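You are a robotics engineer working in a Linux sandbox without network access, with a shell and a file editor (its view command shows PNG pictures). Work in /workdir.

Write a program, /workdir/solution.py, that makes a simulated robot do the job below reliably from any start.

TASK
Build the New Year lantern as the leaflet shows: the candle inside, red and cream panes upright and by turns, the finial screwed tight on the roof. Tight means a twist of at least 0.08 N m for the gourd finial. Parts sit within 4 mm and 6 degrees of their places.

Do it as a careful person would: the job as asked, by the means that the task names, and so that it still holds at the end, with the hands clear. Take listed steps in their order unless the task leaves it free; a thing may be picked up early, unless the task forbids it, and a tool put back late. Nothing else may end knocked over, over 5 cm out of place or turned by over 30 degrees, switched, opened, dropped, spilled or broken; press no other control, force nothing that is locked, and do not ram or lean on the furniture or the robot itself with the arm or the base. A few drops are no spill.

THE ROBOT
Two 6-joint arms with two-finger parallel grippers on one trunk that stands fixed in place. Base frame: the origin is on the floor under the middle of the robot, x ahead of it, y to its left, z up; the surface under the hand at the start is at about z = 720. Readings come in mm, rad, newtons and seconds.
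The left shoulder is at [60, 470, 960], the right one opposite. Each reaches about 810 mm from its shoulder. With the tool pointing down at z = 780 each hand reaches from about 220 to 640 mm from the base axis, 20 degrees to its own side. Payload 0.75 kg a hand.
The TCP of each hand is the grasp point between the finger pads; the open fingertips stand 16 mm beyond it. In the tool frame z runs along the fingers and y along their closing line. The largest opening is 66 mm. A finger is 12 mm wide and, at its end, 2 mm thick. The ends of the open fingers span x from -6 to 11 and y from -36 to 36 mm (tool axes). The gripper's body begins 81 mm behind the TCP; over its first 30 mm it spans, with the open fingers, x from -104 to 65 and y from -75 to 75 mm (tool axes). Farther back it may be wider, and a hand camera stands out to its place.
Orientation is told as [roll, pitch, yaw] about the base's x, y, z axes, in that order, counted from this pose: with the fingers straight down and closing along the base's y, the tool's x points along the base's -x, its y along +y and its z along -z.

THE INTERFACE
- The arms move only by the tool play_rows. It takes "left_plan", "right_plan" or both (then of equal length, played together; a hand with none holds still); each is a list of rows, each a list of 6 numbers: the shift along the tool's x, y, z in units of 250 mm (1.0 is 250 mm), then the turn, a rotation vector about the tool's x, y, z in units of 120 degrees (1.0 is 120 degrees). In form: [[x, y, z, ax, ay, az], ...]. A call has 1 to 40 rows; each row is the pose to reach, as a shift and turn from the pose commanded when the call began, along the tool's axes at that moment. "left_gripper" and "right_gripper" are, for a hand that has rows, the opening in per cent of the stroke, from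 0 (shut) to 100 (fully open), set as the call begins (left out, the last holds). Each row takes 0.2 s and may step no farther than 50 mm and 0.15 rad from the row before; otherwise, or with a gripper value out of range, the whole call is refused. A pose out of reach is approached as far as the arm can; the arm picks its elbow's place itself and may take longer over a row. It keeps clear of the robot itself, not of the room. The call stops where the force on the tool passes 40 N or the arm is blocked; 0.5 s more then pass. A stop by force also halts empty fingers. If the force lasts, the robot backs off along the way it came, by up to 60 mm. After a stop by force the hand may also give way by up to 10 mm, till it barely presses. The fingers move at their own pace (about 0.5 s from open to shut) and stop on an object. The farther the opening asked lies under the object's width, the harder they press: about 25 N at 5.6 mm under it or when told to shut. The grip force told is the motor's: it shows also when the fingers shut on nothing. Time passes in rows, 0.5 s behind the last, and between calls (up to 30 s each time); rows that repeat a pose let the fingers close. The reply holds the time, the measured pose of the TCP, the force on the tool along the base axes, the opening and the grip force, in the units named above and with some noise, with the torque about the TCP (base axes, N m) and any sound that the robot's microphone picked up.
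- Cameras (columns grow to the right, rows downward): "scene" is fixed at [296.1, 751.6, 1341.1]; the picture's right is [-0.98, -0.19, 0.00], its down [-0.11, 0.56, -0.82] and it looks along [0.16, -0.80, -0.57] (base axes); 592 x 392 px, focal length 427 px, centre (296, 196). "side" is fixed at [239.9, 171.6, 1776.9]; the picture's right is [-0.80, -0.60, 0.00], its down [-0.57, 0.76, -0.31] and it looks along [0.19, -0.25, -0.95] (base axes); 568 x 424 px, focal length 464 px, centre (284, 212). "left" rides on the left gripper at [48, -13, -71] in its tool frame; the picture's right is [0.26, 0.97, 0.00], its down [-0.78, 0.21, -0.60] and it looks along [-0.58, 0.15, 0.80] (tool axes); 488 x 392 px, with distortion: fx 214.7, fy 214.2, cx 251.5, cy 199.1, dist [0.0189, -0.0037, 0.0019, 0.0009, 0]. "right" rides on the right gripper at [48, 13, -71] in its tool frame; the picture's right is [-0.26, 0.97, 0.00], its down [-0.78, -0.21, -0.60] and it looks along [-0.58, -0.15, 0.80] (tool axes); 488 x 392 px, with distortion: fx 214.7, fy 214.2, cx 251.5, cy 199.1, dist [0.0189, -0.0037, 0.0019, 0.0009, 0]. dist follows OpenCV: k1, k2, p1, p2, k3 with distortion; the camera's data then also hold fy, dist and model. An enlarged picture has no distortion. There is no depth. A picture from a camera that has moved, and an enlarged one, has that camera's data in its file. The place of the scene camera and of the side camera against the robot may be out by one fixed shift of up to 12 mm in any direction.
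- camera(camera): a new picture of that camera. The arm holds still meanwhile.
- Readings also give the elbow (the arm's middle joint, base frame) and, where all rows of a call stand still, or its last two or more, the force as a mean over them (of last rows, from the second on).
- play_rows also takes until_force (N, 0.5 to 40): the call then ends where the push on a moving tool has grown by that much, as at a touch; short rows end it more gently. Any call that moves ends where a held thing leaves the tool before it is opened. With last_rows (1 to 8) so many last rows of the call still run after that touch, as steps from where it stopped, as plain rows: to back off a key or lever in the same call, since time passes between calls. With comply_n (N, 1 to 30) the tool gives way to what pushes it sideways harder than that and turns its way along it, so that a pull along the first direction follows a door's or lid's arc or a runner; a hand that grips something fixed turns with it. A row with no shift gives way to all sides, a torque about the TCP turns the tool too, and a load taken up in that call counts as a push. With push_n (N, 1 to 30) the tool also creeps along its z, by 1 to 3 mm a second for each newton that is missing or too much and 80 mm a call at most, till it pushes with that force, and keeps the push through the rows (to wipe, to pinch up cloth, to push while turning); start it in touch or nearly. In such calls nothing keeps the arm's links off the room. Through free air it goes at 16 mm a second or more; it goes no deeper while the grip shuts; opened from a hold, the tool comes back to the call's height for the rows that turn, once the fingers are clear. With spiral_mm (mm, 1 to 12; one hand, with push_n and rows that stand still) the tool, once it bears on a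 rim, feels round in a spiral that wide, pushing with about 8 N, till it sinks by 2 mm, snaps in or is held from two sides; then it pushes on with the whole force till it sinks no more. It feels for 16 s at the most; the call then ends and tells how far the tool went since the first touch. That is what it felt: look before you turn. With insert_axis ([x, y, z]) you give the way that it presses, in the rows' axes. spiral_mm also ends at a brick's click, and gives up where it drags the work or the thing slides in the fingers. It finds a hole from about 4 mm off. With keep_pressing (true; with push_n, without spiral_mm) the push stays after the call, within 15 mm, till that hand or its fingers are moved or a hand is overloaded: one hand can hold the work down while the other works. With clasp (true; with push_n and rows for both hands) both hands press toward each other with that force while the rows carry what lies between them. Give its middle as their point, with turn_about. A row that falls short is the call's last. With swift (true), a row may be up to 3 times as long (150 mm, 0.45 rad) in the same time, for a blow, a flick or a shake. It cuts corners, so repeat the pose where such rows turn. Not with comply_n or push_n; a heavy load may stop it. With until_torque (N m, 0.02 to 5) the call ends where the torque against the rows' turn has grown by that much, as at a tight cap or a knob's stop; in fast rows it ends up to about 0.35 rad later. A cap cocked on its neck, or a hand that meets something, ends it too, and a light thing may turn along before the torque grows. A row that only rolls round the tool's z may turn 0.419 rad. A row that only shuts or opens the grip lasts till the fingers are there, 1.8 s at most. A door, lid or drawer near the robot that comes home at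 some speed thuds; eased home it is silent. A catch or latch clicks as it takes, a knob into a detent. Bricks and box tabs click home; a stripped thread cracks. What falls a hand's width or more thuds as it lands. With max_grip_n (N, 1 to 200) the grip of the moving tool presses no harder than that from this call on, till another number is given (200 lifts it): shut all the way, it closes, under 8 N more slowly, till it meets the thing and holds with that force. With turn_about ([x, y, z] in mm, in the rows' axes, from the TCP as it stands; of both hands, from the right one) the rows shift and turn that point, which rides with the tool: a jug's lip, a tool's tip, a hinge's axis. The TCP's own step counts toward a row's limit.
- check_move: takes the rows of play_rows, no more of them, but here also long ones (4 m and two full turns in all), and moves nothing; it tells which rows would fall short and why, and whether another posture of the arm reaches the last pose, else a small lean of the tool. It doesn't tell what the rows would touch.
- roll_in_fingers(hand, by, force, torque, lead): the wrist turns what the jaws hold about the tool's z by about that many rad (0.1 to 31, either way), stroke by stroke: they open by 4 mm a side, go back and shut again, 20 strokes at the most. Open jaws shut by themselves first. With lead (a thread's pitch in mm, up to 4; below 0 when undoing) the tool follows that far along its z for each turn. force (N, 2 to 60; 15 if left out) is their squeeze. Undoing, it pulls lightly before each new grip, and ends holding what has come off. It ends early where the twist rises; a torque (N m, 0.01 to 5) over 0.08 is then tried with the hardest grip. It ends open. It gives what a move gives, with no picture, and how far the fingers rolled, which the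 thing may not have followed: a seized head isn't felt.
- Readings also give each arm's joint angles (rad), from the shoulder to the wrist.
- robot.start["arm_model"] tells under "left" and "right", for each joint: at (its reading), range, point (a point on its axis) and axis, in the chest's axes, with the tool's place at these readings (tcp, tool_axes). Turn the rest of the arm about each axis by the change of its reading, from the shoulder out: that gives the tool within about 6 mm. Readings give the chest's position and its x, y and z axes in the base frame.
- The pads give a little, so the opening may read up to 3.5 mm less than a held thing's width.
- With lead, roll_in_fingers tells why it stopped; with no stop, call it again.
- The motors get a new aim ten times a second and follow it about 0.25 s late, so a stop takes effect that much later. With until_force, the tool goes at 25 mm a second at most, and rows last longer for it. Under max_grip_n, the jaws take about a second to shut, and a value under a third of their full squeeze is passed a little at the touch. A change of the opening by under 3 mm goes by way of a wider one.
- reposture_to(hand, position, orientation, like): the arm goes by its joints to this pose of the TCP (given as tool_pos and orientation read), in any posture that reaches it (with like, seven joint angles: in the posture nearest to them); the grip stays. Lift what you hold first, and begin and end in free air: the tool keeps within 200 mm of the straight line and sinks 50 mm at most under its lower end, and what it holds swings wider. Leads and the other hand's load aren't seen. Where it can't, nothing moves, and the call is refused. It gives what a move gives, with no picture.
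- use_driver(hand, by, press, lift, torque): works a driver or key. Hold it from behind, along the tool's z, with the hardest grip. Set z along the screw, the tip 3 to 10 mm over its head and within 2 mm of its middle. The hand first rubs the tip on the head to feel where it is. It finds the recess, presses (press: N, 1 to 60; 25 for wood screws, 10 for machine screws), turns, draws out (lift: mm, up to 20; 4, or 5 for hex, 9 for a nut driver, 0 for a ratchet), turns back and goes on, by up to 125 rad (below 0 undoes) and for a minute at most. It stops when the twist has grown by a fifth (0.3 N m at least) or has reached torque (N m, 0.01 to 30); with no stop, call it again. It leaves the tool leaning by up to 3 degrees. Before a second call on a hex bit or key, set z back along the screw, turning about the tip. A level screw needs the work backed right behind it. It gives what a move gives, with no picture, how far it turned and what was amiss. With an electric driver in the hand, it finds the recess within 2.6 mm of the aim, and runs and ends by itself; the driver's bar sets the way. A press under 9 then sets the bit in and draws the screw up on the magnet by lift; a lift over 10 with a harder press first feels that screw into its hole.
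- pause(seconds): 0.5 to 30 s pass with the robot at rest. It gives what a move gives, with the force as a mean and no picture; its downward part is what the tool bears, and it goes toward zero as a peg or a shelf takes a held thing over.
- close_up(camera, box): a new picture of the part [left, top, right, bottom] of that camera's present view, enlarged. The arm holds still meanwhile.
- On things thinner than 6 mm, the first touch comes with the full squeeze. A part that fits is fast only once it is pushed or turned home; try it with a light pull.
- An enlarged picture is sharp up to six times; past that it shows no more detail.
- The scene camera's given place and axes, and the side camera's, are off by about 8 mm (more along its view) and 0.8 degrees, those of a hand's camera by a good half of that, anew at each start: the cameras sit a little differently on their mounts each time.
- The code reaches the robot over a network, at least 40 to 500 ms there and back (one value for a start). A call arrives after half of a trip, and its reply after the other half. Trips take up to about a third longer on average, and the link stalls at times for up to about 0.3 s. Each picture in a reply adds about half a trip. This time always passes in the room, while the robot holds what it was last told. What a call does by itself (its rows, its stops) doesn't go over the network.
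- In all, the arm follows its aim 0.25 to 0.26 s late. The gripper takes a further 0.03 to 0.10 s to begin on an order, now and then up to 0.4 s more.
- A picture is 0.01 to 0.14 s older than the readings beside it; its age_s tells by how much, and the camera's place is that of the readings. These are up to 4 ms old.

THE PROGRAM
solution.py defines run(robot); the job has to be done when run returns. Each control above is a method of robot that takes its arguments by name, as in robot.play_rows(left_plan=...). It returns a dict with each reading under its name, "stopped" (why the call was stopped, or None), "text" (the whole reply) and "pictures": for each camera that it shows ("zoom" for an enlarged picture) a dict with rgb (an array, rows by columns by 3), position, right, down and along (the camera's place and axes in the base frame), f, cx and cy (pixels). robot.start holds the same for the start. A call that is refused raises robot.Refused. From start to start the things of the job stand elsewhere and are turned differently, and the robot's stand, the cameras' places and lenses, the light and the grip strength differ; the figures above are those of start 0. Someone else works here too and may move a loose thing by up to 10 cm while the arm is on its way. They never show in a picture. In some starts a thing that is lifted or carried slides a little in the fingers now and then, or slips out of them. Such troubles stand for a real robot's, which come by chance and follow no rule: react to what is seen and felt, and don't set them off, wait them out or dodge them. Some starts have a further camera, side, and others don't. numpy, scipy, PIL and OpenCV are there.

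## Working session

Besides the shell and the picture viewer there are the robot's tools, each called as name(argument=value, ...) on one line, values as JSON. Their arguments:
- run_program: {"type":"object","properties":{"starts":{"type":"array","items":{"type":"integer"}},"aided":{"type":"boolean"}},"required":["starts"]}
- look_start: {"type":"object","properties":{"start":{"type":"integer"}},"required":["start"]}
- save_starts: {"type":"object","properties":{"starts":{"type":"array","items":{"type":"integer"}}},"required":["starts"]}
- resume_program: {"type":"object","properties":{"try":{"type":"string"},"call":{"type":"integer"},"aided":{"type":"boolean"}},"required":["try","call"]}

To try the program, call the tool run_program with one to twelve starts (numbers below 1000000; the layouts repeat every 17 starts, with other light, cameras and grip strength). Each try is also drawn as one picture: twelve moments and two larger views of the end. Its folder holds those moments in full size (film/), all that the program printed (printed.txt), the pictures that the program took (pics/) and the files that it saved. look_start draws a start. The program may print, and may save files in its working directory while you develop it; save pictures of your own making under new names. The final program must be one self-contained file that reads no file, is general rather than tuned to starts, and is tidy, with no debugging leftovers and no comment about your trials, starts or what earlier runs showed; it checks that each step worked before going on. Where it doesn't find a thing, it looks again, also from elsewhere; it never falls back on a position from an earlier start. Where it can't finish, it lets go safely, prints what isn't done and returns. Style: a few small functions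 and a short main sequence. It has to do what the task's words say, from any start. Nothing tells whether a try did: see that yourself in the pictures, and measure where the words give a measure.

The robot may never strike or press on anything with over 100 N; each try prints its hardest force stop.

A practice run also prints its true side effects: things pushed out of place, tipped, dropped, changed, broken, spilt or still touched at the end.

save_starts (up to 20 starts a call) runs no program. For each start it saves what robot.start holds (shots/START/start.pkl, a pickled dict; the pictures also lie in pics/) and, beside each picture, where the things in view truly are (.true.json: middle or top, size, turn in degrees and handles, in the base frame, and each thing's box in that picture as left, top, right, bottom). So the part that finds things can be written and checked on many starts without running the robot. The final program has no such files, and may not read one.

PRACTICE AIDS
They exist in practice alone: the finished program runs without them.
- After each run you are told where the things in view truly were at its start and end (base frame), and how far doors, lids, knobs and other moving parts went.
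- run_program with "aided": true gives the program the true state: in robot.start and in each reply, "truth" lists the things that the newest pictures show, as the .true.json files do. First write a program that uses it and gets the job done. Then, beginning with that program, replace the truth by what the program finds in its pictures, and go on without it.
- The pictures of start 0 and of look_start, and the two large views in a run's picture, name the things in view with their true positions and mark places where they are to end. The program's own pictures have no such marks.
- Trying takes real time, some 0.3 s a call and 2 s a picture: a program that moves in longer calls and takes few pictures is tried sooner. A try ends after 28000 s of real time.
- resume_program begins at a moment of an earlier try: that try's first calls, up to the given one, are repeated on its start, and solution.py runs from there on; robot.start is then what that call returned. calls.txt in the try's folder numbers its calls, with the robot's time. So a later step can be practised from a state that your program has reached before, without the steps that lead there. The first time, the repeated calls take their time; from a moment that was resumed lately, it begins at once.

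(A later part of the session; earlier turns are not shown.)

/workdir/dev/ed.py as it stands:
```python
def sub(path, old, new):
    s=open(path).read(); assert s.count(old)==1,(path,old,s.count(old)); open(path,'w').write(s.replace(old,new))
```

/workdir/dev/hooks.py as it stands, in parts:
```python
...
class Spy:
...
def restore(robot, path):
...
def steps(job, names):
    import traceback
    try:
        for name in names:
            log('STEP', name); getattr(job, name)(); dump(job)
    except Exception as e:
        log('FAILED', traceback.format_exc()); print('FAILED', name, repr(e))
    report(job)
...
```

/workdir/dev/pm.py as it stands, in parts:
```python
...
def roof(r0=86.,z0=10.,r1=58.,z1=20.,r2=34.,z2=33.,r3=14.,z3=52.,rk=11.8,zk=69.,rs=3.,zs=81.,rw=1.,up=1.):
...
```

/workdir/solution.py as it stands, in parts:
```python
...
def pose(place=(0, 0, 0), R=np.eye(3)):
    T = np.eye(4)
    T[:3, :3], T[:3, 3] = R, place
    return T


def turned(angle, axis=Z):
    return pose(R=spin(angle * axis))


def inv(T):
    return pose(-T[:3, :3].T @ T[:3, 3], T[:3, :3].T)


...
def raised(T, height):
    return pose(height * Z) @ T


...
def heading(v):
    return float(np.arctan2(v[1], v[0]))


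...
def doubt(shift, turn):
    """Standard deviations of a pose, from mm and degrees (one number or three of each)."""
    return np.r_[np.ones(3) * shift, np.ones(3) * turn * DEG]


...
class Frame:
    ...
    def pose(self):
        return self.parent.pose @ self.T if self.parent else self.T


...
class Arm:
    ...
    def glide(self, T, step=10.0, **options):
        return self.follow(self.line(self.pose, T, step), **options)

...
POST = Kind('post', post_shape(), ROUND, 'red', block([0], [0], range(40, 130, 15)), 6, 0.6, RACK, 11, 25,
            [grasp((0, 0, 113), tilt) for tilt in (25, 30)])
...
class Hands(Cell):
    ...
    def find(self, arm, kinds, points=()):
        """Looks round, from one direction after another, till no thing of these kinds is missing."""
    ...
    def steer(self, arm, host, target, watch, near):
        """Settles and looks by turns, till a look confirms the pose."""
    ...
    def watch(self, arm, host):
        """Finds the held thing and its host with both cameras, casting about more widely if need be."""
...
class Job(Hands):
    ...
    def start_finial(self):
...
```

```bash
cd /workdir; cat src/c_vision.py src/d_world.py
```

```text
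# ---------------------------------------------------------------- fitting models to pictures

class View:
    """An undistorted picture with the pose that its camera reports."""

    def __init__(self, picture, camera):
        self.camera, self.f = camera, picture['f']
        self.centre = np.array([picture['cx'], picture['cy']]) - 0.5
        axes = np.c_[picture['right'], picture['down'], picture['along']]
        self.told = pose(picture['position'], Rotation.from_matrix(axes).as_matrix())
        self.image = cv2.GaussianBlur(picture['rgb'].astype(np.float32), (0, 0), 0.8)
        self.size = np.array(self.image.shape[1::-1])
        self.maps = {}

    def pixel(self, points):
        return self.centre + self.f * points[..., :2] / np.maximum(points[..., 2:], 1)

    def shows(self, points, margin=3):
        uv = self.pixel(points)
        return (points[..., 2] > 15) & (uv > margin).all(-1) & (uv < self.size - 1 - margin).all(-1)

    def sample(self, uv):
        uv = uv.astype(np.float32)
        return cv2.remap(self.image, uv[..., 0], uv[..., 1], cv2.INTER_LINEAR, borderMode=cv2.BORDER_REPLICATE)

    def tint(self, name, points):
        """From 0 to 1, how well the picture has the colour red, gold or pale at these points."""
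        if name not in self.maps:
            r, g, b = np.log(self.image + 14).transpose(2, 0, 1)
            red, gold = r - g - 0.5 * (g - b), g - b - 0.5 * (r - g)
            self.maps['red'], self.maps['gold'] = np.clip((red - 0.1) / 0.2, 0, 1), np.clip((gold - 0.45) / 0.25, 0, 1)
            self.maps['pale'] = (1 - self.maps['red']) * (1 - self.maps['gold']) * (g > np.median(g) - 0.5)
        i, j = np.moveaxis(np.clip(np.round(self.pixel(points)), 0, self.size - 1).astype(int), -1, 0)
        return self.maps[name][j, i] * self.shows(points)

    def edge_maps(self, cell):
        """How clearly an edge faces each of 16 ways (and of 8, sign aside), at 1/cell size."""
        if cell not in self.maps:
            small = np.log(cv2.resize(self.image, None, fx=1 / cell, fy=1 / cell, interpolation=cv2.INTER_AREA) + 14)
            gx, gy = cv2.Sobel(small, -1, 1, 0) / 8, cv2.Sobel(small, -1, 0, 1) / 8
            total, maps = (gx * gx + gy * gy).mean(2) + 0.03 ** 2, []
            for a in np.arange(16) * np.pi / 8:
                g = gx * np.float32(np.cos(a)) + gy * np.float32(np.sin(a))
                maps.append(cv2.GaussianBlur(((g * g).mean(2) / total) ** 2 * (g.mean(2) > 0), (0, 0), 0.8))
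            maps = np.array(maps)
            maps[:, [0, -1]] = maps[:, :, [0, -1]] = 0
            self.maps[cell] = np.concatenate([maps, maps[:8] + maps[8:]])
        return self.maps[cell]


class Outline:
    """The edge points of a shape that a view shows, with the shape at pose T in the camera's axes."""

    def __init__(self, view, shape, T, blockers=(), every=1):
        rows, eye = shape.rows[::every], inv(T)[:3, 3]
        sight = unit(eye - rows[:, :3])
        f1, f2 = (sight * rows[:, 6:9]).sum(1), (sight * rows[:, 9:12]).sum(1)
        rim = f1 * f2 < 0
        ok = (rim | (rows[:, 12] > 0) & (np.minimum(f1, f2) > 0.05)) & view.shows(apply(T, rows[:, :3]))
        ok[ok] = ~shape.hides(rows[ok, :3], eye, -0.2)
        for other, T_other, grow in blockers:
            ok[ok] = ~other.hides(apply(inv(T_other) @ T, rows[ok, :3]), inv(T_other)[:3, 3], grow)
        rows, rim = rows[ok], rim[ok]
        self.local, self.points = rows[:, :3], apply(T, rows[:, :3])
        self.uv = view.pixel(self.points)
        along = view.pixel(self.points + 0.1 * rows[:, 3:6] @ T[:3, :3].T) - self.uv
        outward = view.pixel(self.points + 0.05 * (rows[:, 6:9] + rows[:, 9:12]) @ T[:3, :3].T) - self.uv
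        self.normal = unit(np.c_[along[:, 1], -along[:, 0]])
        self.normal[rim & ((outward * self.normal).sum(1) > 0)] *= -1
        self.sign = rows[:, 13] * (rim | (rows[:, 6:9] == rows[:, 9:12]).all(1))
        self.weight = rows[:, 14] * np.linalg.norm(along, axis=1) * self.points[:, 2] / (0.1 * view.f)
        self.amount = float(self.weight.sum() * shape.step * every)

    def moved(self, steps):
        return self.local + steps[:, None, :3] + np.cross(steps[:, None, 3:], self.local)


def edges_near(view, line, reach):
    """For each outline point, the offsets of the picture's edges along its normal, and their clearness."""
    steps = np.arange(-reach - 2, reach + 2.01, 0.5)
    across = line.uv[:, None] + steps[None, :, None] * line.normal[:, None]
    tangent = line.normal[:, None, ::-1] * [-1, 1]
    colour = sum(view.sample(across + k * tangent) for k in (-1.2, 0, 1.2)) / 3
    slope = (colour[:, 4:] - colour[:, :-4]) / 2
    contrast = (slope / ((colour[:, 4:] + colour[:, :-4]) / 2 + 14))[:, 1:-1]
    size = np.sqrt((slope * slope).mean(2))
    a, b, c = size[:, :-2], size[:, 1:-1], size[:, 2:]
    peak = (b > a) & (b >= c)
    energy = (contrast * contrast).mean(2) * np.where(line.sign[:, None] * contrast.mean(2) < 0, 0.02, 1)
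    clear = peak * energy / (energy + 0.035 ** 2) * np.sqrt(b / (size.max(1, keepdims=True) + 1e-6))
    return steps[3:-3] + 0.25 * (a - c) / np.where(peak, a - 2 * b + c, -1), clear


def fit(view, shape, T, prior, spread, blockers=(), reaches=(8, 5, 3, 2, 2)):
    """Draws the outline onto the picture's edges, from pose T, held to prior by the covariance spread.

    Gives the pose, the share of the outline that lies on edges, and the information gained.
    """
    hold = np.linalg.inv(spread)
    for reach in reaches:
        line = Outline(view, shape, T, blockers)
        if line.amount < 20:
            return T, 0.0, np.zeros((6, 6))
        offset, clear = edges_near(view, line, reach)
        pull = np.c_[line.normal * view.f, -(line.normal * (line.uv - view.centre)).sum(1)]
        pull = pull / line.points[:, 2:] @ T[:3, :3]
        J = np.c_[pull, np.cross(line.local, pull)]
        gone, step = between(prior, T), np.zeros(6)
        for width in reach * np.array([0.7, 0.5, 0.4, 0.33, 0.33]):
            vote = clear * np.exp(-0.5 * ((offset - (J @ step)[:, None]) / width) ** 2)
            total = vote.sum(1)
            trust = line.weight * total / (total + 0.15) / (2 + 2 * width ** 2)
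            info = (J.T * trust) @ J
            step = np.linalg.solve(info + hold, (J.T * trust) @ ((vote * offset).sum(1) / (total + 1e-9)) - hold @ gone)
        T = T @ nudge(step)
    hit = (clear * np.exp(-0.5 * ((offset - (J @ step)[:, None]) / 1.2) ** 2)).max(1)
    return T, float(hit @ line.weight / line.weight.sum()), info


def sweep(view, line, T, steps, cell):
    """The share of the outline that lies on edges, at pose T moved by each of these steps."""
    maps = view.edge_maps(cell)
    way = np.round(np.arctan2(line.normal[:, 1], line.normal[:, 0]) * 8 / np.pi).astype(int)
    way = np.where(line.sign == 0, 16 + way % 8, (way + 8 * (line.sign < 0)) % 16)
    uv = (view.pixel(apply(T, line.moved(steps))) + 0.5) / cell
    uv = np.clip(uv, 0, np.array(maps.shape[:0:-1]) - 1).astype(int)
    return maps[way, uv[..., 1], uv[..., 0]] @ line.weight / line.weight.sum()


SCATTER = np.random.default_rng(0).normal(size=(2000, 6)) * np.linspace(0, 1, 2000)[:, None] ** 0.25 * 1.5


def track(view, shape, T, spread, blockers):
    """Fits a shape that is expected at pose T; the greater the doubt, the wider it first looks round."""
    line = Outline(view, shape, T, blockers, 1 + len(shape.rows) // 400)
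    if line.amount < 20:
        return T, 0.0, np.zeros((6, 6))
    steps = SCATTER @ np.linalg.cholesky(spread).T
    stray = ((view.pixel(apply(T, line.moved(steps[::20]))) - line.uv) * line.normal).sum(2).std(0).max()
    best = fit(view, shape, T, T, spread, blockers)
    if best[1] < (0.5 if stray < 2 else 0.72):
        cell = int(np.clip(stray / 5, 2, 8))
        scores = sweep(view, line, T, steps, cell) * (1 - 0.006 * (SCATTER ** 2).sum(1))
        for step in steps[np.argsort(-scores)[:5]]:
            found = fit(view, shape, T @ nudge(step), T, spread, blockers, (3 * cell + 4, 2 * cell + 3, 6, 4, 3, 2, 2))
            best = found if found[1] > best[1] + 0.01 else best
            if best[1] > 0.75:
                break
    return best


# ---------------------------------------------------------------- what is known, and how well

def doubt(shift, turn):
    """Standard deviations of a pose, from mm and degrees (one number or three of each)."""
    return np.r_[np.ones(3) * shift, np.ones(3) * turn * DEG]


class Filter:
    """A Kalman filter over the small errors of all frames."""
    SIZE = 162

    def __init__(self):
        self.P, self.frames, self.used = np.zeros((self.SIZE, self.SIZE)), [], 0

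    def enrol(self, frame, size):
        self.frames.append(frame)
        self.used += size
        return slice(self.used - size, self.used)

    def relate(self, a, b):
        """Frame b's pose in a's axes, how it depends on the errors, and its covariance."""
        (Ta, Ja), (Tb, Jb) = locate(a), locate(b)
        T = inv(Ta) @ Tb
        J = Jb - adjoint(inv(T)) @ Ja
        return T, J, J @ self.P @ J.T

    def correct(self, a, b, found, info, noise):
        """Takes in that b was fitted at this pose in a's axes."""
        T, J, spread = self.relate(a, b)
        spread, gain = spread + noise, self.P @ J.T
        miss = between(T, found)
        self.absorb(gain @ np.linalg.solve(spread, miss))
        rest = between(self.relate(a, b)[0], found) - noise @ np.linalg.solve(spread, miss)
        self.absorb(gain @ np.linalg.solve(spread, rest))
        self.P -= gain @ np.linalg.solve(np.eye(6) + info @ spread, info) @ gain.T
        self.P = (self.P + self.P.T) / 2

    def absorb(self, step):
        for frame in self.frames:
            frame.absorb(step[frame.slot])


def locate(frame):
    """A frame's pose in the base frame (None is that frame itself), and how it depends on the errors."""
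    return frame.locate() if frame else (pose(), np.zeros((6, Filter.SIZE)))


class Frame:
    """A pose T in the axes of a parent frame (of the robot's base, if it has none)."""

    def __init__(self, known, parent, T, sigmas):
        self.known, self.slot = known, known.enrol(self, 6)
        self.put(parent, T, sigmas)

    def put(self, parent, T, sigmas, pivot=None):
        """Forgets all about the frame and sets it anew."""
        self.parent, self.T = parent, T
        self.known.P[self.slot] = self.known.P[:, self.slot] = 0
        self.blur(sigmas, pivot)

    def blur(self, sigmas, pivot=None):
        """Adds doubt, about the frame itself or a pivot given in the parent's axes."""
        A = adjoint(inv(self.T) @ (self.T if pivot is None else pivot)) * sigmas
        self.known.P[self.slot, self.slot] += A @ A.T

    def hang(self, parent):
        """Changes the parent and keeps what is known."""
        self.T, J, _ = self.known.relate(parent, self)
        self.parent, P = parent, self.known.P
        P[self.slot] = J @ P
        P[:, self.slot] = P @ J.T

    def absorb(self, step):
        self.T = self.T @ nudge(step)

    def locate(self):
        T, J = locate(self.parent)
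        J = adjoint(inv(self.T)) @ J
        J[:, self.slot] += np.eye(6)
        return T @ self.T, J

    @property
    def pose(self):
        return self.parent.pose @ self.T if self.parent else self.T
```

```bash
cd /workdir; cat dev/hooks.py dev/x_res.py dev/x_main.py dev/build.py
```

```text
# ================================================================ DEV HOOKS
import pickle, time, os, sys
np.set_printoptions(precision=2, suppress=True, linewidth=200)
_LOG = open('log.txt', 'w'); _N = [0, 0]; _TRUTH = {}; _CLOCK = [0]
def _real():
    os.utime('log.txt'); return os.path.getmtime('log.txt') - _T0
_T0 = os.path.getmtime('log.txt')
def log(*a):
    print('[%d %.0f %.0f]' % (_N[0], _CLOCK[0], _real()), *a, file=_LOG, flush=True)
def six(e): return '%s %s' % (e[:3].round(1), (e[3:] / DEG).round(1))
class Spy:
    def __init__(s, r): s.r = r; s.start = r.start; s.Refused = r.Refused
    def __getattr__(s, k):
        if k in ('r',) or k.startswith('__'): raise AttributeError(k)
        f = getattr(s.r, k)
        def g(**kw):
            out = f(**kw); _N[0] += 1; _CLOCK[0] = out.get('clock', _CLOCK[0])
            if out.get('truth'): _TRUTH['last'] = out['truth']
            if out.get('stopped'): log('STOPPED', k, out['stopped'])
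            if k not in ('close_up', 'camera'):
                t = out['text']
                for line in t.split('\n'):
                    if line and 'joints allow' not in line and not line.startswith(('clock', 'left_', 'right_', 'chest', 'truth')): log('   text:', line[:300])
            return out
        return g
def bgr(v): return (255 * (np.clip(v.image[:, :, ::-1], 0, 255) / 255.) ** 0.7).astype(np.uint8)
os.makedirs('ov', exist_ok=True)
_track, _last = track, {}
def track(view, shape, T, spread, blockers):
    out = _track(view, shape, T, spread, blockers)
    _last.update(view=view, shape=shape, T=T, spread=spread, blockers=blockers, out=out)
    return out
def overlay(tag):
    v, out = _last['view'], _last['out']; im = bgr(v)
    line = Outline(v, _last['shape'], out[0], _last['blockers'])
    for q in line.uv: cv2.circle(im, (int(q[0] * 16), int(q[1] * 16)), 10, (0, 255, 0), -1, cv2.LINE_AA, 4)
    cv2.putText(im, '%d %s %.2f' % (_N[0], tag, out[1]), (4, 385), 0, .55, (0, 0, 0), 3); cv2.putText(im, '%d %s %.2f' % (_N[0], tag, out[1]), (4, 385), 0, .55, (0, 255, 255), 1)
    _N[1] += 1; cv2.imwrite('ov/%04d_%d.jpg' % (_N[0], _N[1]), im, [1, 88])
    with open('fits.pkl', 'ab') as f:
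        pickle.dump(dict(n=_N[0], tag=tag, T=_last['T'], spread=_last['spread'], out=out, bl=[(getattr(b[0], 'tag', None), b[1], b[2]) for b in _last['blockers']]), f)
    return line.amount
_gs = gripper_shape
def gripper_shape(o, c=0):
    s = _gs(o, c); s.tag = ('grip', o, c); return s
for _k in BASE, CANDLE, POST, RED, CREAM, CROWN, ROOF, FINIAL: _k.shape.tag = _k.name
RACK.tag = 'rack'
def wrapm(cls, name):
    def deco(f):
        old = getattr(cls, name)
        setattr(cls, name, lambda *a, **k: f(old, *a, **k))
    return deco
def nm(s, t): return '%s%d' % (t.kind.name, s.things.index(t))
@wrapm(Scene, 'measure')
def _(old, s, arm, view, thing, *a, **k):
    sc = old(s, arm, view, thing, *a, **k); am = overlay(arm.side[0] + ' ' + nm(s, thing))
    log('    measure', arm.side[0], nm(s, thing), 'score %.2f amount %d f %d' % (sc, am, view.f), 'moved', six(between(_last['T'], _last['out'][0])), 'sd', six(np.sqrt(np.diag(_last['spread']))))
    return sc
@wrapm(Scene, 'look_at_fingers')
def _(old, s, arm):
    ok = old(s, arm); overlay('fingers'); log('fingers', arm.side, '%.2f' % _last['out'][1], six(between(arm.mount, arm.camera.T))); return ok
@wrapm(Scene, 'confirm')
def _(old, s, arm, thing, T):
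    n = _N[0]; ok = old(s, arm, thing, T)
    if _N[0] > n: overlay('confirm %s %s' % (thing.kind.name, ok)); log('  confirm', thing.kind.name, T[:3, 3], ok, '%.2f' % _last['out'][1], thing.pose[:3, 3] if ok else '')
    return ok
@wrapm(Scene, 'guesses')
def _(old, s, arm, view, kind):
    g = old(s, arm, view, kind); log(' guesses', arm.side, kind.name, len(g), np.array([x[0] for x in g[:8]])); return g
@wrapm(Cell, 'travel')
def _(old, s, arm, B, *a, **k):
    t = time.process_time(); old(s, arm, B, *a, **k); log('  travel', arm.side[0], B[:3, 3].round(), 'err', six(between(B, arm.pose)), 'q', arm.links.read, 'cpu %.1f' % (time.process_time() - t))
def truth(*names):
    for t in _TRUTH.get('last', []):
        if not names or any(n in t['name'] for n in names): log('      TRUE', t['name'], t['centre'], 'yaw', t['yaw'], 'tilt', t['tilt'], t['foot_top_z'])
def report(s):
    for t in s.things:
        if t.found: log('   thing', nm(s, t), apply(t.pose, [0, 0, t.shape.ball[0][2]]).round(1), 'foot %.1f yaw %.1f lean %.1f' % (t.pose[2, 3], heading(t.pose[:, 0]) / DEG, lean(t.pose) / DEG))
        else: log('   MISSING', nm(s, t))
def dump(s):
    F = s.known.frames; ix = lambda f: None if f is None else F.index(f)
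    st = dict(P=s.known.P, start=_START[0], n=_N[0], extra={k: v for k, v in s.__dict__.items() if isinstance(v, (int, float, str, np.ndarray))},
              frames=[dict(errors=f.errors, read=f.read) if isinstance(f, Links) else dict(T=f.T, parent=ix(f.parent)) for f in F],
              things=[(t.found, t.rack is not None) for t in s.things],
              arms=[dict(sag=a.sag, play=a.play, command=a.command, told=a.told, width=a.width, held=ix(a.held), reply={k: v for k, v in a.reply.items() if k != 'pictures'}) for a in s.arms])
    pickle.dump(st, open('state_%d.pkl' % _N[0], 'wb')); log('STATE saved', _N[0])
_START = [None]
def restore(robot, path):
    st = pickle.load(open(path, 'rb')); robot.start = _START[0] = st['start']; s = Job(robot); F = s.known.frames; _N[0] = st['n']
    s.known.P = st['P']; s.__dict__.update(st['extra'])
    for f, d in zip(F, st['frames']):
        f.__dict__.update(d)
        if 'parent' in d: f.parent = None if d['parent'] is None else F[d['parent']]
    for t, (found, rack) in zip(s.things, st['things']): t.found, t.rack = found, t.kind.rack if rack else None
    for a, d in zip(s.arms, st['arms']):
        a.__dict__.update(d); a.held = None if d['held'] is None else F[d['held']]
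    return s
def fresh(robot):
    st = dict(robot.start); st['pictures'] = {k: dict(v, rgb=v['rgb'][:8, :8]) for k, v in st['pictures'].items()}; _START[0] = st
    return Job(robot)
@wrapm(Hands, 'steer')
def _(old, s, arm, host, target, watch, *a, **k):
    moving = arm.held or arm.hand
    def w():
        m0 = between(host.pose @ target, moving.pose); ok = bool(watch()); log('   steer', arm.side[0], nm(s, host), ok, 'before', six(m0), 'after', six(between(host.pose @ target, moving.pose))); return ok
    r = old(s, arm, host, target, w, *a, **k); log('  steered', r); return r
@wrapm(Arm, 'grip')
def _(old, a, o, **k):
    T = a.pose; r = old(a, o, **k); log('  grip', a.side[0], o, 'width', a.width, 'force', a.reply[a.side + '_finger_force'], 'moved', six(between(T, a.pose))); return r
@wrapm(Hands, 'lift')
def _(old, s, arm, thing, G, h):
    r = old(s, arm, thing, G, h); log('  lifted', nm(s, thing), r, 'pad in thing', apply(inv(thing.T), PAD), 'lean %.1f' % (lean(thing.pose) / DEG)); return r
@wrapm(Hands, 'lower')
def _(old, s, arm, host, seat, depth):
    r = old(s, arm, host, seat, depth); log('  pressed', r, six(between(host.pose @ seat, arm.held.pose)), 'force', arm.reply[arm.side + '_ft_force']); return r
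@wrapm(Hands, 'plan_grasp')
def _(old, s, arm, t, *a):
    r = old(s, arm, t, *a); log('  plan', arm.side[0], nm(s, t), 'cost %.2f' % r[0], 'tilt %.0f' % (180 - lean(r[1]) / DEG), 'q', arm.joints(t.pose @ r[1])); return r
@wrapm(Job, 'fit_in')
def _(old, s, arm, thing, host, seat, *a, **k):
    log('FIT', nm(s, thing)); r = old(s, arm, thing, host, seat, *a, **k)
    log('FITTED', nm(s, thing), 'at', apply(thing.pose, [0, 0, thing.shape.ball[0][2]]), 'in host', thing.T[:3, 3], 'off %.1f' % length((thing.T - seat)[:2, 3]), 'lean %.1f' % (lean(thing.T) / DEG))
    near(apply(thing.pose, thing.shape.ball[0])); truth('base'); dump(s); return r
def near(p):
    t = min(_TRUTH.get('last', []), key=lambda t: length(p - t['centre']), default=None)
    if t: log('      TRUE', t['name'], t['centre'], 'yaw', t['yaw'], 'tilt', t['tilt'], t['foot_top_z'])
def steps(job, names):
    import traceback
    try:
        for name in names:
            log('STEP', name); getattr(job, name)(); dump(job)
    except Exception as e:
        log('FAILED', traceback.format_exc()); print('FAILED', name, repr(e))
    report(job)
@wrapm(Arm, 'follow')
def _(old, a, path, *ar, **k):
    d = dict(side=a.side, n=_N[0], q0=a.links.read.copy(), path=np.array([a.links.reading(q) for q in path]), sag=a.sag.copy(), play=a.play.copy(), free=k.get('free', True), held=a.held and a.held.kind.name, c0=inverse(inv(a.shoulder) @ a.command))
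    r = old(a, path, *ar, **k); d.update(q1=a.links.read.copy(), stopped=r)
    with open('moves.pkl', 'ab') as f: pickle.dump(d, f)
    if len(path) < 12: log('     move', a.side[0], len(path), 'by', ((d['path'][-1] - d['q0']) * 1e3).round(), 'miss', ((d['q1'] - d['path'][-1]) * 1e3).round(1))
    return r
@wrapm(Scene, 'search')
def _(old, s, arm, kinds):
    dump(s); return old(s, arm, kinds)
@wrapm(Hands, 'leave')
def _(old, s, arm, thing, host, seat):
    log('  release at', six(between(host.pose @ seat, thing.pose))); r = old(s, arm, thing, host, seat)
    log('  left', r, six(between(seat, thing.T)), 'middle', apply(inv(seat) @ thing.T, thing.shape.ball[0][2] * Z) - thing.shape.ball[0][2] * Z); return r

def explore(self):
    arm = self.right; robot = self.robot; fin = self.finial
    def note(tag):
        r = arm.reply
        log(tag, 'stop', r['stopped'], 'q6 %.4f lag %.1f' % (arm.links.read[5], 1e3 * wrap(inverse(inv(arm.shoulder) @ arm.command)[5] - arm.links.read[5])), 'torque', r['right_wrist_torque'], 'force', r['right_ft_force'], 'w', arm.width, 'grip', r['right_finger_force'])
    def see():
        fin.blur(doubt([0.2, 0.2, 1], [0.3, 0.3, 0])); self.roof.blur(doubt([0.5, 0.5, 0.1], [0.1, 0.1, 2])); self.base.blur(doubt([0.5, 0.5, 0], [0, 0, 1]))
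        self.look(self.left, fin, self.roof, wide=True); self.look(arm, fin, self.roof)
        log('FINIAL on roof', fin.T[:3, 3], 'lean %.1f' % (lean(fin.T) / DEG), 'hand', apply(inv(self.roof.pose), arm.pose[:3, 3]), 'roof yaw %.1f' % (heading(self.roof.pose[:, 0]) / DEG))
        truth('base', 'roof')
    def centre():
        G = pose(apply(inv(fin.pose), arm.pose[:3, 3]) * [0, 0, 0] + 20 * Z) @ turned(heading((inv(fin.pose) @ arm.pose)[:3, 1]) - np.pi / 2) @ DOWN
        self.settle(arm, fin, G, doubt([0.8, 0.8, 2], 0.7)); log('   centred', six(between(fin.pose @ G, arm.pose)))
    self.watch(arm, self.roof)
    seat = pose(75 * Z) @ turned(heading((inv(self.roof.pose) @ fin.pose)[:3, 0]))
    self.steer(arm, self.roof, raised(seat, 9), lambda: self.watch(arm, self.roof), doubt([0.6, 0.6, 2], 0.7))
    arm.glide(self.roof.pose @ raised(seat, -1) @ inv(fin.T), 3, free=False); log('down', six(between(self.roof.pose @ seat, fin.pose)))
    arm.held = None; fin.hang(self.roof)
    stops = 0
    for i in range(14):
        if i: arm.grip(22); note('shut')
        stop = arm.roll(2.7 - arm.links.read[5], until_torque=0.1); note('STROKE %d' % i)
        arm.grip(36)
        if stop: arm.anchor(); note('anchored')
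        see(); stops += bool(stop) and fin.T[2, 3] < 70
        arm.roll(-2.7 - arm.links.read[5]); note('back'); centre()
        if stops: break
    dump(self)
    arm.roll(2.0); centre()
    for i in range(8): arm.roll(0.015); note('free')
    for opening in 23, 21.5, 0:
        arm.grip(opening); note('shut')
        for i in range(10): arm.roll(0.02); note('tight %d' % opening)
        see()
        arm.roll(0.3, 0.05); note('more'); see()
        arm.grip(36); see()
    self.let_go(arm, fin); self.travel(arm, self.home(arm)); self.look(self.left, fin, self.roof)
Job.explore = explore

def run(robot):
    job = restore(Spy(robot), '/workdir/runs/014_start0/state_447.pkl')
    steps(job, ['explore'])

def run(robot):
    steps(fresh(Spy(robot)), ['get_ready', 'draw_base_near', 'put_candle', 'put_posts', 'put_panes', 'put_crown', 'put_roof'])
"""build.py [extra dev files...] -> solution.py (src/*.py in order, then extras)"""
import sys,glob
parts=sorted(glob.glob('/workdir/src/*.py'))+sys.argv[1:]
open('/workdir/solution.py','w').write(''.join(open(p).read() for p in parts))
```

```bash
cd /workdir; python3 - <<'E'
exec(open('dev/ed.py').read())
sub('dev/x_res.py', """    self.watch(arm, self.roof)
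    seat = pose(75 * Z) @ turned(heading((inv(self.roof.pose) @ fin.pose)[:3, 0]))
    self.steer(arm, self.roof, raised(seat, 9), lambda: self.watch(arm, self.roof), doubt([0.6, 0.6, 2], 0.7))
    arm.glide(self.roof.pose @ raised(seat, -1) @ inv(fin.T), 3, free=False)""", """    seat = self.start_finial()
    arm.glide(self.roof.pose @ raised(seat, -3) @ inv(fin.T), 3, free=False)""")
sub('dev/x_res.py', """    job = restore(Spy(robot), '/workdir/runs/014_start0/state_447.pkl')
    steps(job, ['explore'])""", """    job = restore(Spy(robot), '/workdir/runs/011_start0/state_341.pkl')
    for a in job.arms: a.sag, a.play = a.SAG, a.PLAY
    job.things[7].found = False; job.find(job.left, [POST])
    steps(job, ['put_posts', 'put_crown', 'put_roof', 'fetch_finial', 'explore'])""")
E
python3 dev/build.py dev/hooks.py dev/x_res.py; python3 -m py_compile solution.py; grep -n "FINIAL\|STROKE\|down\|roll\|torque" runs/014_start0/log.txt | tail -60; ls runs/014_start0
```

```text
200:[448 612 414] down 0 [ 1.1  0.3 -1.3] [-0.3 -0.1  0. ]
207:[451 614 425] down -3 [ 1.1  1.2 -1.3] [ 0.3 -0.2 -0.1]
214:[454 617 438] down -6 [ 1.2  1.1 -2. ] [ 0.5 -0.2 -0.1]
220:[457 706 612] STOPPED roll_in_fingers the twist at the wrist rose to the torque asked for
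221:[457 706 612]    text: fingers rolled: 2.635
223:[457 706 612]    text: stopped: the twist at the wrist rose to the torque asked for
224:[457 706 612] ROLL clock: 705.7 | left_tool_pos: [178.0, 148.0, 1104.2] | left_orientation: [-0.082, -0.888, -1.115] | left_ft_force: [0.5, 0.0, 0.0] | left_mean force: [0.24, -0.06, 0.08] | left_wrist_torque: [0.01, -0.02, -0.02] | left_grip_width: 65.9 | left_finger_force: 0.0 | left_joint angles: [1.218, -0.571, 0.0, 2.19, 0.005, 0.632, 0.059] | left_elbow: [21.0, 575.0, 1244.9] | right_tool_pos: [279.9, -69.4, 966.3] | right_orientation: [0.005, -0.033, -1.922] | right_ft_force: [1.4, 2.4, 3.4] | right_mean force: [0.63, 0.54, 2.89] | right_wrist_torque: [-0.03, 0.1, 0.35] | right_grip_width: 65.9 | right_finger_force: 0.0 | right_joint angles: [1.073, 0.384, 0.0, 1.354, -0.01, 1.436, 2.997] | right_elbow: [139.9, -323.1, 1215.9] | chest position: [0.1, 0.0, 960.1] | chest axes: [[1.0, 0.0, 0.0], [0.0, 1.0, 0.0], [0.0, 0.0, 1.0]] | fingers rolled: 2.635 | strokes: 5 | stopped: the twist at the wrist rose to the torque asked for {'stopped': 'the twist at the wrist rose to the torque asked for', 'clock': 705.7, 'fingers rolled': 2.635, 'strokes': 5}
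231:[460 706 620] FINIAL on roof [-0.17 -0.29 75.23] lean 0.2 hand [-1.84  0.17 88.75] q [ 1.07  0.58  1.16 -0.01  1.43  3.  ] base yaw 30.8
235:[461 742 704] STOPPED roll_in_fingers the arm has no room for the strokes
236:[461 742 704]    text: fingers rolled: 0.035
239:[461 742 704] ROLL clock: 742.5 | left_tool_pos: [178.0, 148.0, 1104.3] | left_orientation: [-0.082, -0.888, -1.115] | left_ft_force: [0.3, 0.0, 0.3] | left_mean force: [-0.03, 0.03, -0.19] | left_wrist_torque: [0.0, 0.0, -0.01] | left_grip_width: 65.9 | left_finger_force: 0.1 | left_joint angles: [1.218, -0.571, 0.0, 2.19, 0.005, 0.632, 0.059] | left_elbow: [21.0, 575.0, 1244.9] | right_tool_pos: [279.1, -70.4, 969.7] | right_orientation: [-0.005, -0.044, -1.913] | right_ft_force: [-4.1, -8.7, 0.9] | right_mean force: [-3.4, -6.59, 1.24] | right_wrist_torque: [0.25, -0.11, -0.02] | right_grip_width: 23.7 | right_finger_force: 15.2 | right_joint angles: [1.07, 0.386, 0.0, 1.34, -0.002, 1.459, 2.981] | right_elbow: [141.0, -322.9, 1215.8] | chest position: [0.1, 0.0, 960.1] | chest axes: [[1.0, 0.0, 0.0], [0.0, 1.0, 0.0], [0.0, 0.0, 1.0]] | fingers rolled: 0.035 | strokes: 3 | stopped: the arm has no room for the strokes {'stopped': 'the arm has no room for the strokes', 'clock': 742.5, 'fingers rolled': 0.035, 'strokes': 3}
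246:[464 742 716] FINIAL on roof [-0.17 -0.2  75.35] lean 1.6 hand [-3.16  0.57 92.25] q [ 1.07  0.58  1.15 -0.    1.46  2.98] base yaw 30.3
250:[465 777 790] STOPPED roll_in_fingers the arm has no room for the strokes
251:[465 777 790]    text: fingers rolled: 0.035
254:[465 777 790] ROLL clock: 777.3 | left_tool_pos: [178.0, 148.0, 1104.3] | left_orientation: [-0.082, -0.888, -1.115] | left_ft_force: [-0.5, 0.5, 0.4] | left_wrist_torque: [-0.04, 0.01, -0.04] | left_grip_width: 65.9 | left_finger_force: 0.0 | left_joint angles: [1.218, -0.572, 0.0, 2.19, 0.005, 0.632, 0.059] | left_elbow: [21.0, 575.0, 1244.9] | right_tool_pos: [279.7, -71.4, 971.2] | right_orientation: [-0.021, -0.042, -1.642] | right_ft_force: [3.1, 5.9, 4.0] | right_wrist_torque: [-0.13, 0.11, -0.02] | right_grip_width: 22.9 | right_finger_force: 14.7 | right_joint angles: [1.066, 0.384, 0.0, 1.337, 0.002, 1.468, 2.709] | right_elbow: [141.0, -322.9, 1215.8] | chest position: [0.1, 0.0, 960.1] | chest axes: [[1.0, 0.0, 0.0], [0.0, 1.0, 0.0], [0.0, 0.0, 1.0]] | fingers rolled: 0.035 | strokes: 3 | stopped: the arm has no room for the strokes {'stopped': 'the arm has no room for the strokes', 'clock': 777.3, 'fingers rolled': 0.035, 'strokes': 3}
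261:[468 777 800] FINIAL on roof [-0.17 -0.22 75.28] lean 0.2 hand [-3.59 -0.28 93.87] q [ 1.06  0.58  1.14 -0.    1.47  2.71] base yaw 30.8
265:[469 824 890] STOPPED roll_in_fingers the arm has no room for the strokes
266:[469 824 890]    text: fingers rolled: 2.199
269:[469 824 890] ROLL clock: 823.9 | left_tool_pos: [178.0, 148.0, 1104.3] | left_orientation: [-0.082, -0.888, -1.115] | left_ft_force: [-0.7, 0.5, -1.0] | left_wrist_torque: [-0.03, -0.01, -0.01] | left_grip_width: 65.9 | left_finger_force: 0.1 | left_joint angles: [1.218, -0.572, 0.0, 2.19, 0.005, 0.632, 0.058] | left_elbow: [21.0, 575.0, 1244.9] | right_tool_pos: [279.6, -70.5, 973.3] | right_orientation: [-0.01, -0.042, -1.92] | right_ft_force: [-1.0, -0.1, -0.5] | right_wrist_torque: [0.05, -0.23, 0.1] | right_grip_width: 24.1 | right_finger_force: 12.8 | right_joint angles: [1.066, 0.384, 0.0, 1.33, 0.005, 1.47, 2.985] | right_elbow: [141.0, -322.9, 1215.8] | chest position: [0.1, 0.0, 960.1] | chest axes: [[1.0, 0.0, 0.0], [0.0, 1.0, 0.0], [0.0, 0.0, 1.0]] | fingers rolled: 2.199 | strokes: 5 | stopped: the arm has no room for the strokes {'stopped': 'the arm has no room for the strokes', 'clock': 823.9, 'fingers rolled': 2.199, 'strokes': 5}
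276:[472 824 898] FINIAL on roof [-0.37 -0.21 74.99] lean 1.4 hand [-1.21 -0.56 96.4 ] q [1.06 0.58 1.14 0.   1.47 2.99] base yaw 30.2
280:[473 863 972] STOPPED roll_in_fingers the arm has no room for the strokes
281:[473 863 972]    text: fingers rolled: 1.623
284:[473 863 972] ROLL clock: 862.8 | left_tool_pos: [178.0, 148.0, 1104.3] | left_orientation: [-0.082, -0.888, -1.115] | left_ft_force: [-0.6, 0.6, -0.7] | left_wrist_torque: [0.0, -0.01, 0.01] | left_grip_width: 65.9 | left_finger_force: 0.1 | left_joint angles: [1.218, -0.572, 0.0, 2.19, 0.005, 0.632, 0.058] | left_elbow: [21.0, 575.0, 1244.9] | right_tool_pos: [280.2, -69.8, 974.5] | right_orientation: [-0.023, -0.033, -1.581] | right_ft_force: [-0.7, -1.5, -0.2] | right_wrist_torque: [0.21, -0.12, 0.05] | right_grip_width: 24.4 | right_finger_force: 14.6 | right_joint angles: [1.065, 0.384, 0.0, 1.326, 0.005, 1.47, 2.646] | right_elbow: [141.0, -324.0, 1216.1] | chest position: [0.1, 0.0, 960.1] | chest axes: [[1.0, 0.0, 0.0], [0.0, 1.0, 0.0], [0.0, 0.0, 1.0]] | fingers rolled: 1.623 | strokes: 4 | stopped: the arm has no room for the strokes {'stopped': 'the arm has no room for the strokes', 'clock': 862.8, 'fingers rolled': 1.623, 'strokes': 4}
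291:[476 863 980] FINIAL on roof [-0.27 -0.17 74.81] lean 1.3 hand [ 0.21 -0.87 97.42] q [1.06 0.58 1.14 0.01 1.47 2.65] base yaw 30.5
295:[477 900 1065] STOPPED roll_in_fingers the arm has no room for the strokes
296:[477 900 1065]    text: fingers rolled: 0.716
299:[477 900 1065] ROLL clock: 899.7 | left_tool_pos: [178.0, 148.0, 1104.3] | left_orientation: [-0.082, -0.889, -1.117] | left_ft_force: [0.3, -0.1, -0.9] | left_mean force: [-0.14, -0.12, 0.06] | left_wrist_torque: [0.01, -0.01, 0.01] | left_grip_width: 65.9 | left_finger_force: 0.1 | left_joint angles: [1.218, -0.572, 0.0, 2.19, 0.005, 0.632, 0.058] | left_elbow: [21.0, 575.0, 1244.9] | right_tool_pos: [278.9, -70.8, 975.8] | right_orientation: [-0.01, -0.046, -1.92] | right_ft_force: [-0.8, -1.9, -0.9] | right_mean force: [-0.5, -1.85, -0.05] | right_wrist_torque: [-0.11, 0.17, 0.03] | right_grip_width: 24.1 | right_finger_force: 14.4 | right_joint angles: [1.066, 0.382, 0.0, 1.325, 0.003, 1.48, 2.986] | right_elbow: [141.1, -323.0, 1216.1] | chest position: [0.1, 0.0, 960.1] | chest axes: [[1.0, 0.0, 0.0], [0.0, 1.0, 0.0], [0.0, 0.0, 1.0]] | fingers rolled: 0.716 | strokes: 3 | stopped: the arm has no room for the strokes {'stopped': 'the arm has no room for the strokes', 'clock': 899.7, 'fingers rolled': 0.716, 'strokes': 3}
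306:[480 900 1076] FINIAL on roof [-0.34 -0.22 74.59] lean 1.7 hand [-2.1  -0.09 98.45] q [1.07 0.58 1.13 0.   1.48 2.99] base yaw 30.9
310:[481 967 1192]    text: fingers rolled: 3.491
312:[481 967 1192] ROLL clock: 966.9 | left_tool_pos: [178.0, 148.0, 1104.3] | left_orientation: [-0.082, -0.889, -1.117] | left_ft_force: [0.3, 0.4, 0.0] | left_mean force: [0.15, -0.04, 0.07] | left_wrist_torque: [-0.05, 0.0, -0.01] | left_grip_width: 65.9 | left_finger_force: 0.0 | left_joint angles: [1.218, -0.572, 0.0, 2.19, 0.005, 0.632, 0.058] | left_elbow: [21.0, 575.0, 1244.9] | right_tool_pos: [279.7, -71.3, 978.5] | right_orientation: [-0.034, -0.037, -1.518] | right_ft_force: [-0.5, -1.6, -1.0] | right_mean force: [-0.62, -1.61, -0.85] | right_wrist_torque: [0.17, -0.22, 0.02] | right_grip_width: 38.5 | right_finger_force: 0.1 | right_joint angles: [1.063, 0.384, 0.0, 1.314, 0.01, 1.494, 2.58] | right_elbow: [141.2, -324.1, 1215.9] | chest position: [0.1, 0.0, 960.1] | chest axes: [[1.0, 0.0, 0.0], [0.0, 1.0, 0.0], [0.0, 0.0, 1.0]] | fingers rolled: 3.491 | strokes: 6 {'stopped': None, 'clock': 966.9, 'fingers rolled': 3.491, 'strokes': 6}
319:[484 967 1198] FINIAL on roof [-0.19 -0.2  74.07] lean 0.2 hand [ -0.78  -0.36 101.39] q [1.06 0.58 1.12 0.01 1.49 2.58] base yaw 30.8
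323:[485 998 1249] STOPPED roll_in_fingers the arm has no room for the strokes
324:[485 998 1249]    text: fingers rolled: 0.733
327:[485 998 1249] ROLL clock: 997.6 | left_tool_pos: [178.0, 148.0, 1104.3] | left_orientation: [-0.082, -0.889, -1.117] | left_ft_force: [0.7, 0.4, -0.3] | left_wrist_torque: [0.0, 0.01, 0.0] | left_grip_width: 65.9 | left_finger_force: 0.0 | left_joint angles: [1.218, -0.572, 0.0, 2.19, 0.005, 0.632, 0.058] | left_elbow: [21.0, 575.0, 1244.9] | right_tool_pos: [279.1, -72.8, 979.3] | right_orientation: [-0.033, -0.047, -1.684] | right_ft_force: [-5.4, -8.8, 0.1] | right_wrist_torque: [0.25, -0.12, 0.08] | right_grip_width: 24.1 | right_finger_force: 14.5 | right_joint angles: [1.061, 0.382, 0.0, 1.312, 0.014, 1.503, 2.744] | right_elbow: [142.1, -323.9, 1216.0] | chest position: [0.1, 0.0, 960.1] | chest axes: [[1.0, 0.0, 0.0], [0.0, 1.0, 0.0], [0.0, 0.0, 1.0]] | fingers rolled: 0.733 | strokes: 3 | stopped: the arm has no room for the strokes {'stopped': 'the arm has no room for the strokes', 'clock': 997.6, 'fingers rolled': 0.733, 'strokes': 3}
334:[488 998 1255] FINIAL on roof [ 0.04 -0.28 74.12] lean 0.1 hand [ -1.02  -0.95 102.4 ] q [1.06 0.58 1.12 0.01 1.5  2.75] base yaw 30.9
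calls.txt
film
film.png
fits.pkl
log.txt
moves.pkl
ov
pics
printed.txt
solution.py
state_342.pkl
state_368.pkl
state_388.pkl
state_392.pkl
state_412.pkl
state_414.pkl
state_430.pkl
state_447.pkl
state_493.pkl
```

resume_program(try="011_start0", call=341, aided=true)

```text
start 0: the program ran to its end; ended at 449 s after 34 calls; force stops 0; side effects: none; picture: runs/016_start0/film.png
truly, at the start (base frame, mm): lantern base middle [535.0, -50.0, 739.0], turned -90.0 degrees; lantern post middle [450.0, 365.0, 798.0], turned -90.0 degrees; lantern post middle [450.0, 325.0, 798.0], turned -90.0 degrees; lantern post middle [450.0, 285.0, 798.0], turned -90.0 degrees; lantern post middle [450.0, 245.0, 798.0], turned -90.0 degrees; lantern post middle [450.0, 205.0, 798.0], turned -90.0 degrees; lantern post middle [450.0, 165.0, 798.0], turned -90.0 degrees; lantern crown middle [605.0, 295.0, 742.0], turned -90.0 degrees; battery candle middle [520.0, 170.0, 761.0], turned -90.0 degrees; red lantern pane middle [442.0, -283.0, 787.0], turned -90.0 degrees; cream lantern pane middle [442.0, -447.0, 787.0], turned -90.0 degrees; red lantern pane middle [442.0, -365.0, 787.0], turned -90.0 degrees; cream lantern pane middle [495.0, -283.0, 787.0], turned -90.0 degrees; red lantern pane middle [501.0, -447.0, 787.0], turned -90.0 degrees; cream lantern pane middle [495.0, -365.0, 787.0], turned -90.0 degrees; lantern roof middle [616.0, -365.0, 765.0], turned -90.0 degrees
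truly, at the end (base frame, mm): lantern base middle [277.0, -63.0, 739.0], turned -90.0 degrees; lantern post middle [217.0, -28.0, 813.0], turned -135.0 degrees; lantern post middle [338.0, -29.0, 813.0], turned 166.0 degrees; lantern post middle [216.0, -98.0, 813.0], turned 136.0 degrees; lantern post middle [338.0, -98.0, 813.0], turned 165.0 degrees; lantern post middle [278.0, 7.0, 813.0], turned -105.0 degrees; lantern post middle [277.0, -133.0, 813.0], turned -164.0 degrees; lantern crown middle [590.0, 267.0, 742.0], turned -91.0 degrees; battery candle middle [277.0, -64.0, 776.0], turned -60.0 degrees; red lantern pane middle [442.0, -283.0, 787.0], turned -90.0 degrees; cream lantern pane middle [442.0, -447.0, 787.0], turned -90.0 degrees; red lantern pane middle [442.0, -365.0, 787.0], turned -90.0 degrees; cream lantern pane middle [495.0, -283.0, 787.0], turned -90.0 degrees; red lantern pane middle [501.0, -447.0, 787.0], turned -90.0 degrees; cream lantern pane middle [495.0, -365.0, 787.0], turned -90.0 degrees; lantern roof middle [616.0, -365.0, 765.0], turned -90.0 degrees
FAILED put_crown Trouble('the left arm was stopped on its way')
```

```bash
cd /workdir; tail -50 runs/016_start0/log.txt | cut -c1-260; tail -8 runs/016_start0/calls.txt | cut -c1-400
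```

```text
[372 445 90]      move l 8 by [  1. -93.  -0.  15.  92. -17.] miss [ 0.4  6.5 -1.9 -1.  -1.  -4.1]
[373 445 91]     measure l crown14 score 0.69 amount 417 f 297 moved [-0.1  0.   1. ] [-0.4  0.1 -0. ] sd [0.9 1.5 1.6] [2.  1.2 0.7]
[373 445 91]   lifted crown14 True pad in thing [-50.43 -33.83   8.76] lean 0.6
[374 448 95] STOPPED play_rows stopped in row 9 (left hand): the held thing left the tool; the commanded pose is now the measured one
[374 448 95]    text: stopped in row 9 (left hand): the held thing left the tool; the commanded pose is now the measured one
[375 449 96] FAILED Traceback (most recent call last):
  File "solution.py", line 1437, in steps
    log('STEP', name); getattr(job, name)(); dump(job)
                       ~~~~~~~~~~~~~~~~~~^^
  File "solution.py", line 1285, in put_crown
    self.fit_in(self.left, self.crown, self.base, pose(148 * Z))
    ~~~~~~~~~~~^^^^^^^^^^^^^^^^^^^^^^^^^^^^^^^^^^^^^^^^^^^^^^^^^
  File "solution.py", line 1357, in <lambda>
    setattr(cls, name, lambda *a, **k: f(old, *a, **k))
                                       ~^^^^^^^^^^^^^^
  File "solution.py", line 1427, in _
    log('FIT', nm(s, thing)); r = old(s, arm, thing, host, seat, *a, **k)
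                                  ~~~^^^^^^^^^^^^^^^^^^^^^^^^^^^^^^^^^^^^
  File "solution.py", line 1257, in fit_in
    place = self.bring(arm, host, seat)
  File "solution.py", line 1152, in bring
    self.travel(arm, host.pose @ raised(seats[i], rise) @ inv(thing.T))
    ~~~~~~~~~~~^^^^^^^^^^^^^^^^^^^^^^^^^^^^^^^^^^^^^^^^^^^^^^^^^^^^^^^^
  File "solution.py", line 1357, in <lambda>
    setattr(cls, name, lambda *a, **k: f(old, *a, **k))
                                       ~^^^^^^^^^^^^^^
  File "solution.py", line 1378, in _
    t = time.process_time(); old(s, arm, B, *a, **k); log('  travel', arm.side[0], B[:3, 3].round(), 'err', six(between(B, arm.pose)), 'q', arm.links.read, 'cpu %.1f' % (time.process_time() - t))
                             ~~~^^^^^^^^^^^^^^^^^^^^
  File "solution.py", line 997, in travel
    raise Trouble('the %s arm was stopped on its way' % arm.side)
<run_path>.Trouble: the left arm was stopped on its way

[375 449 96]    thing base0 [276.4 -59.5 745.8] foot 720.0 yaw 30.6 lean 0.2
[375 449 96]    thing candle1 [276.7 -60.1 778. ] foot 741.5 yaw 30.6 lean 0.2
[375 449 96]    thing post2 [336.6 -24.  813.4] foot 741.4 yaw -104.5 lean 0.4
[375 449 96]    thing post3 [216.4 -94.7 814.3] foot 742.3 yaw -134.4 lean 0.1
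[375 449 96]    thing post4 [215.8 -24.8 813.8] foot 741.8 yaw -44.3 lean 0.1
[375 449 96]    thing post5 [ 277.2 -129.2  814.1] foot 742.1 yaw -74.4 lean 0.6
[375 449 96]    thing post6 [337.4 -93.5 813.6] foot 741.6 yaw -104.5 lean 0.3
[375 449 96]    thing post7 [275.9  10.6 813.7] foot 741.7 yaw -29.4 lean 0.3
[375 449 96]    thing red pane8 [ 445.1 -358.4  787.1] foot 725.2 yaw 0.9 lean 2.2
[375 449 96]    thing red pane9 [ 443.4 -276.7  787.5] foot 725.6 yaw 0.6 lean 2.4
[375 449 96]    thing red pane10 [ 506.  -439.2  786.9] foot 725.1 yaw 1.4 lean 4.3
[375 449 96]    thing cream pane11 [ 446.5 -440.2  788. ] foot 726.1 yaw 1.0 lean 2.6
[375 449 96]    thing cream pane12 [ 497.5 -357.6  787.4] foot 725.4 yaw 0.8 lean 1.7
[375 449 96]    thing cream pane13 [ 496.1 -276.   787. ] foot 725.1 yaw 0.4 lean 1.5
[375 449 96]    thing crown14 [602.3 304.8 903. ] foot 894.0 yaw 31.4 lean 1.0
[375 449 96]    thing roof15 [ 619.7 -355.7  765.4] foot 724.9 yaw 31.0 lean 0.2
[375 449 96]    MISSING finial16
368 437.5 s close_up
369 440.3 s play_rows
370 440.4 s close_up
371 442.2 s play_rows
372 444.9 s play_rows
373 445.0 s close_up
374 447.9 s play_rows
375 448.8 s reposture_to
```

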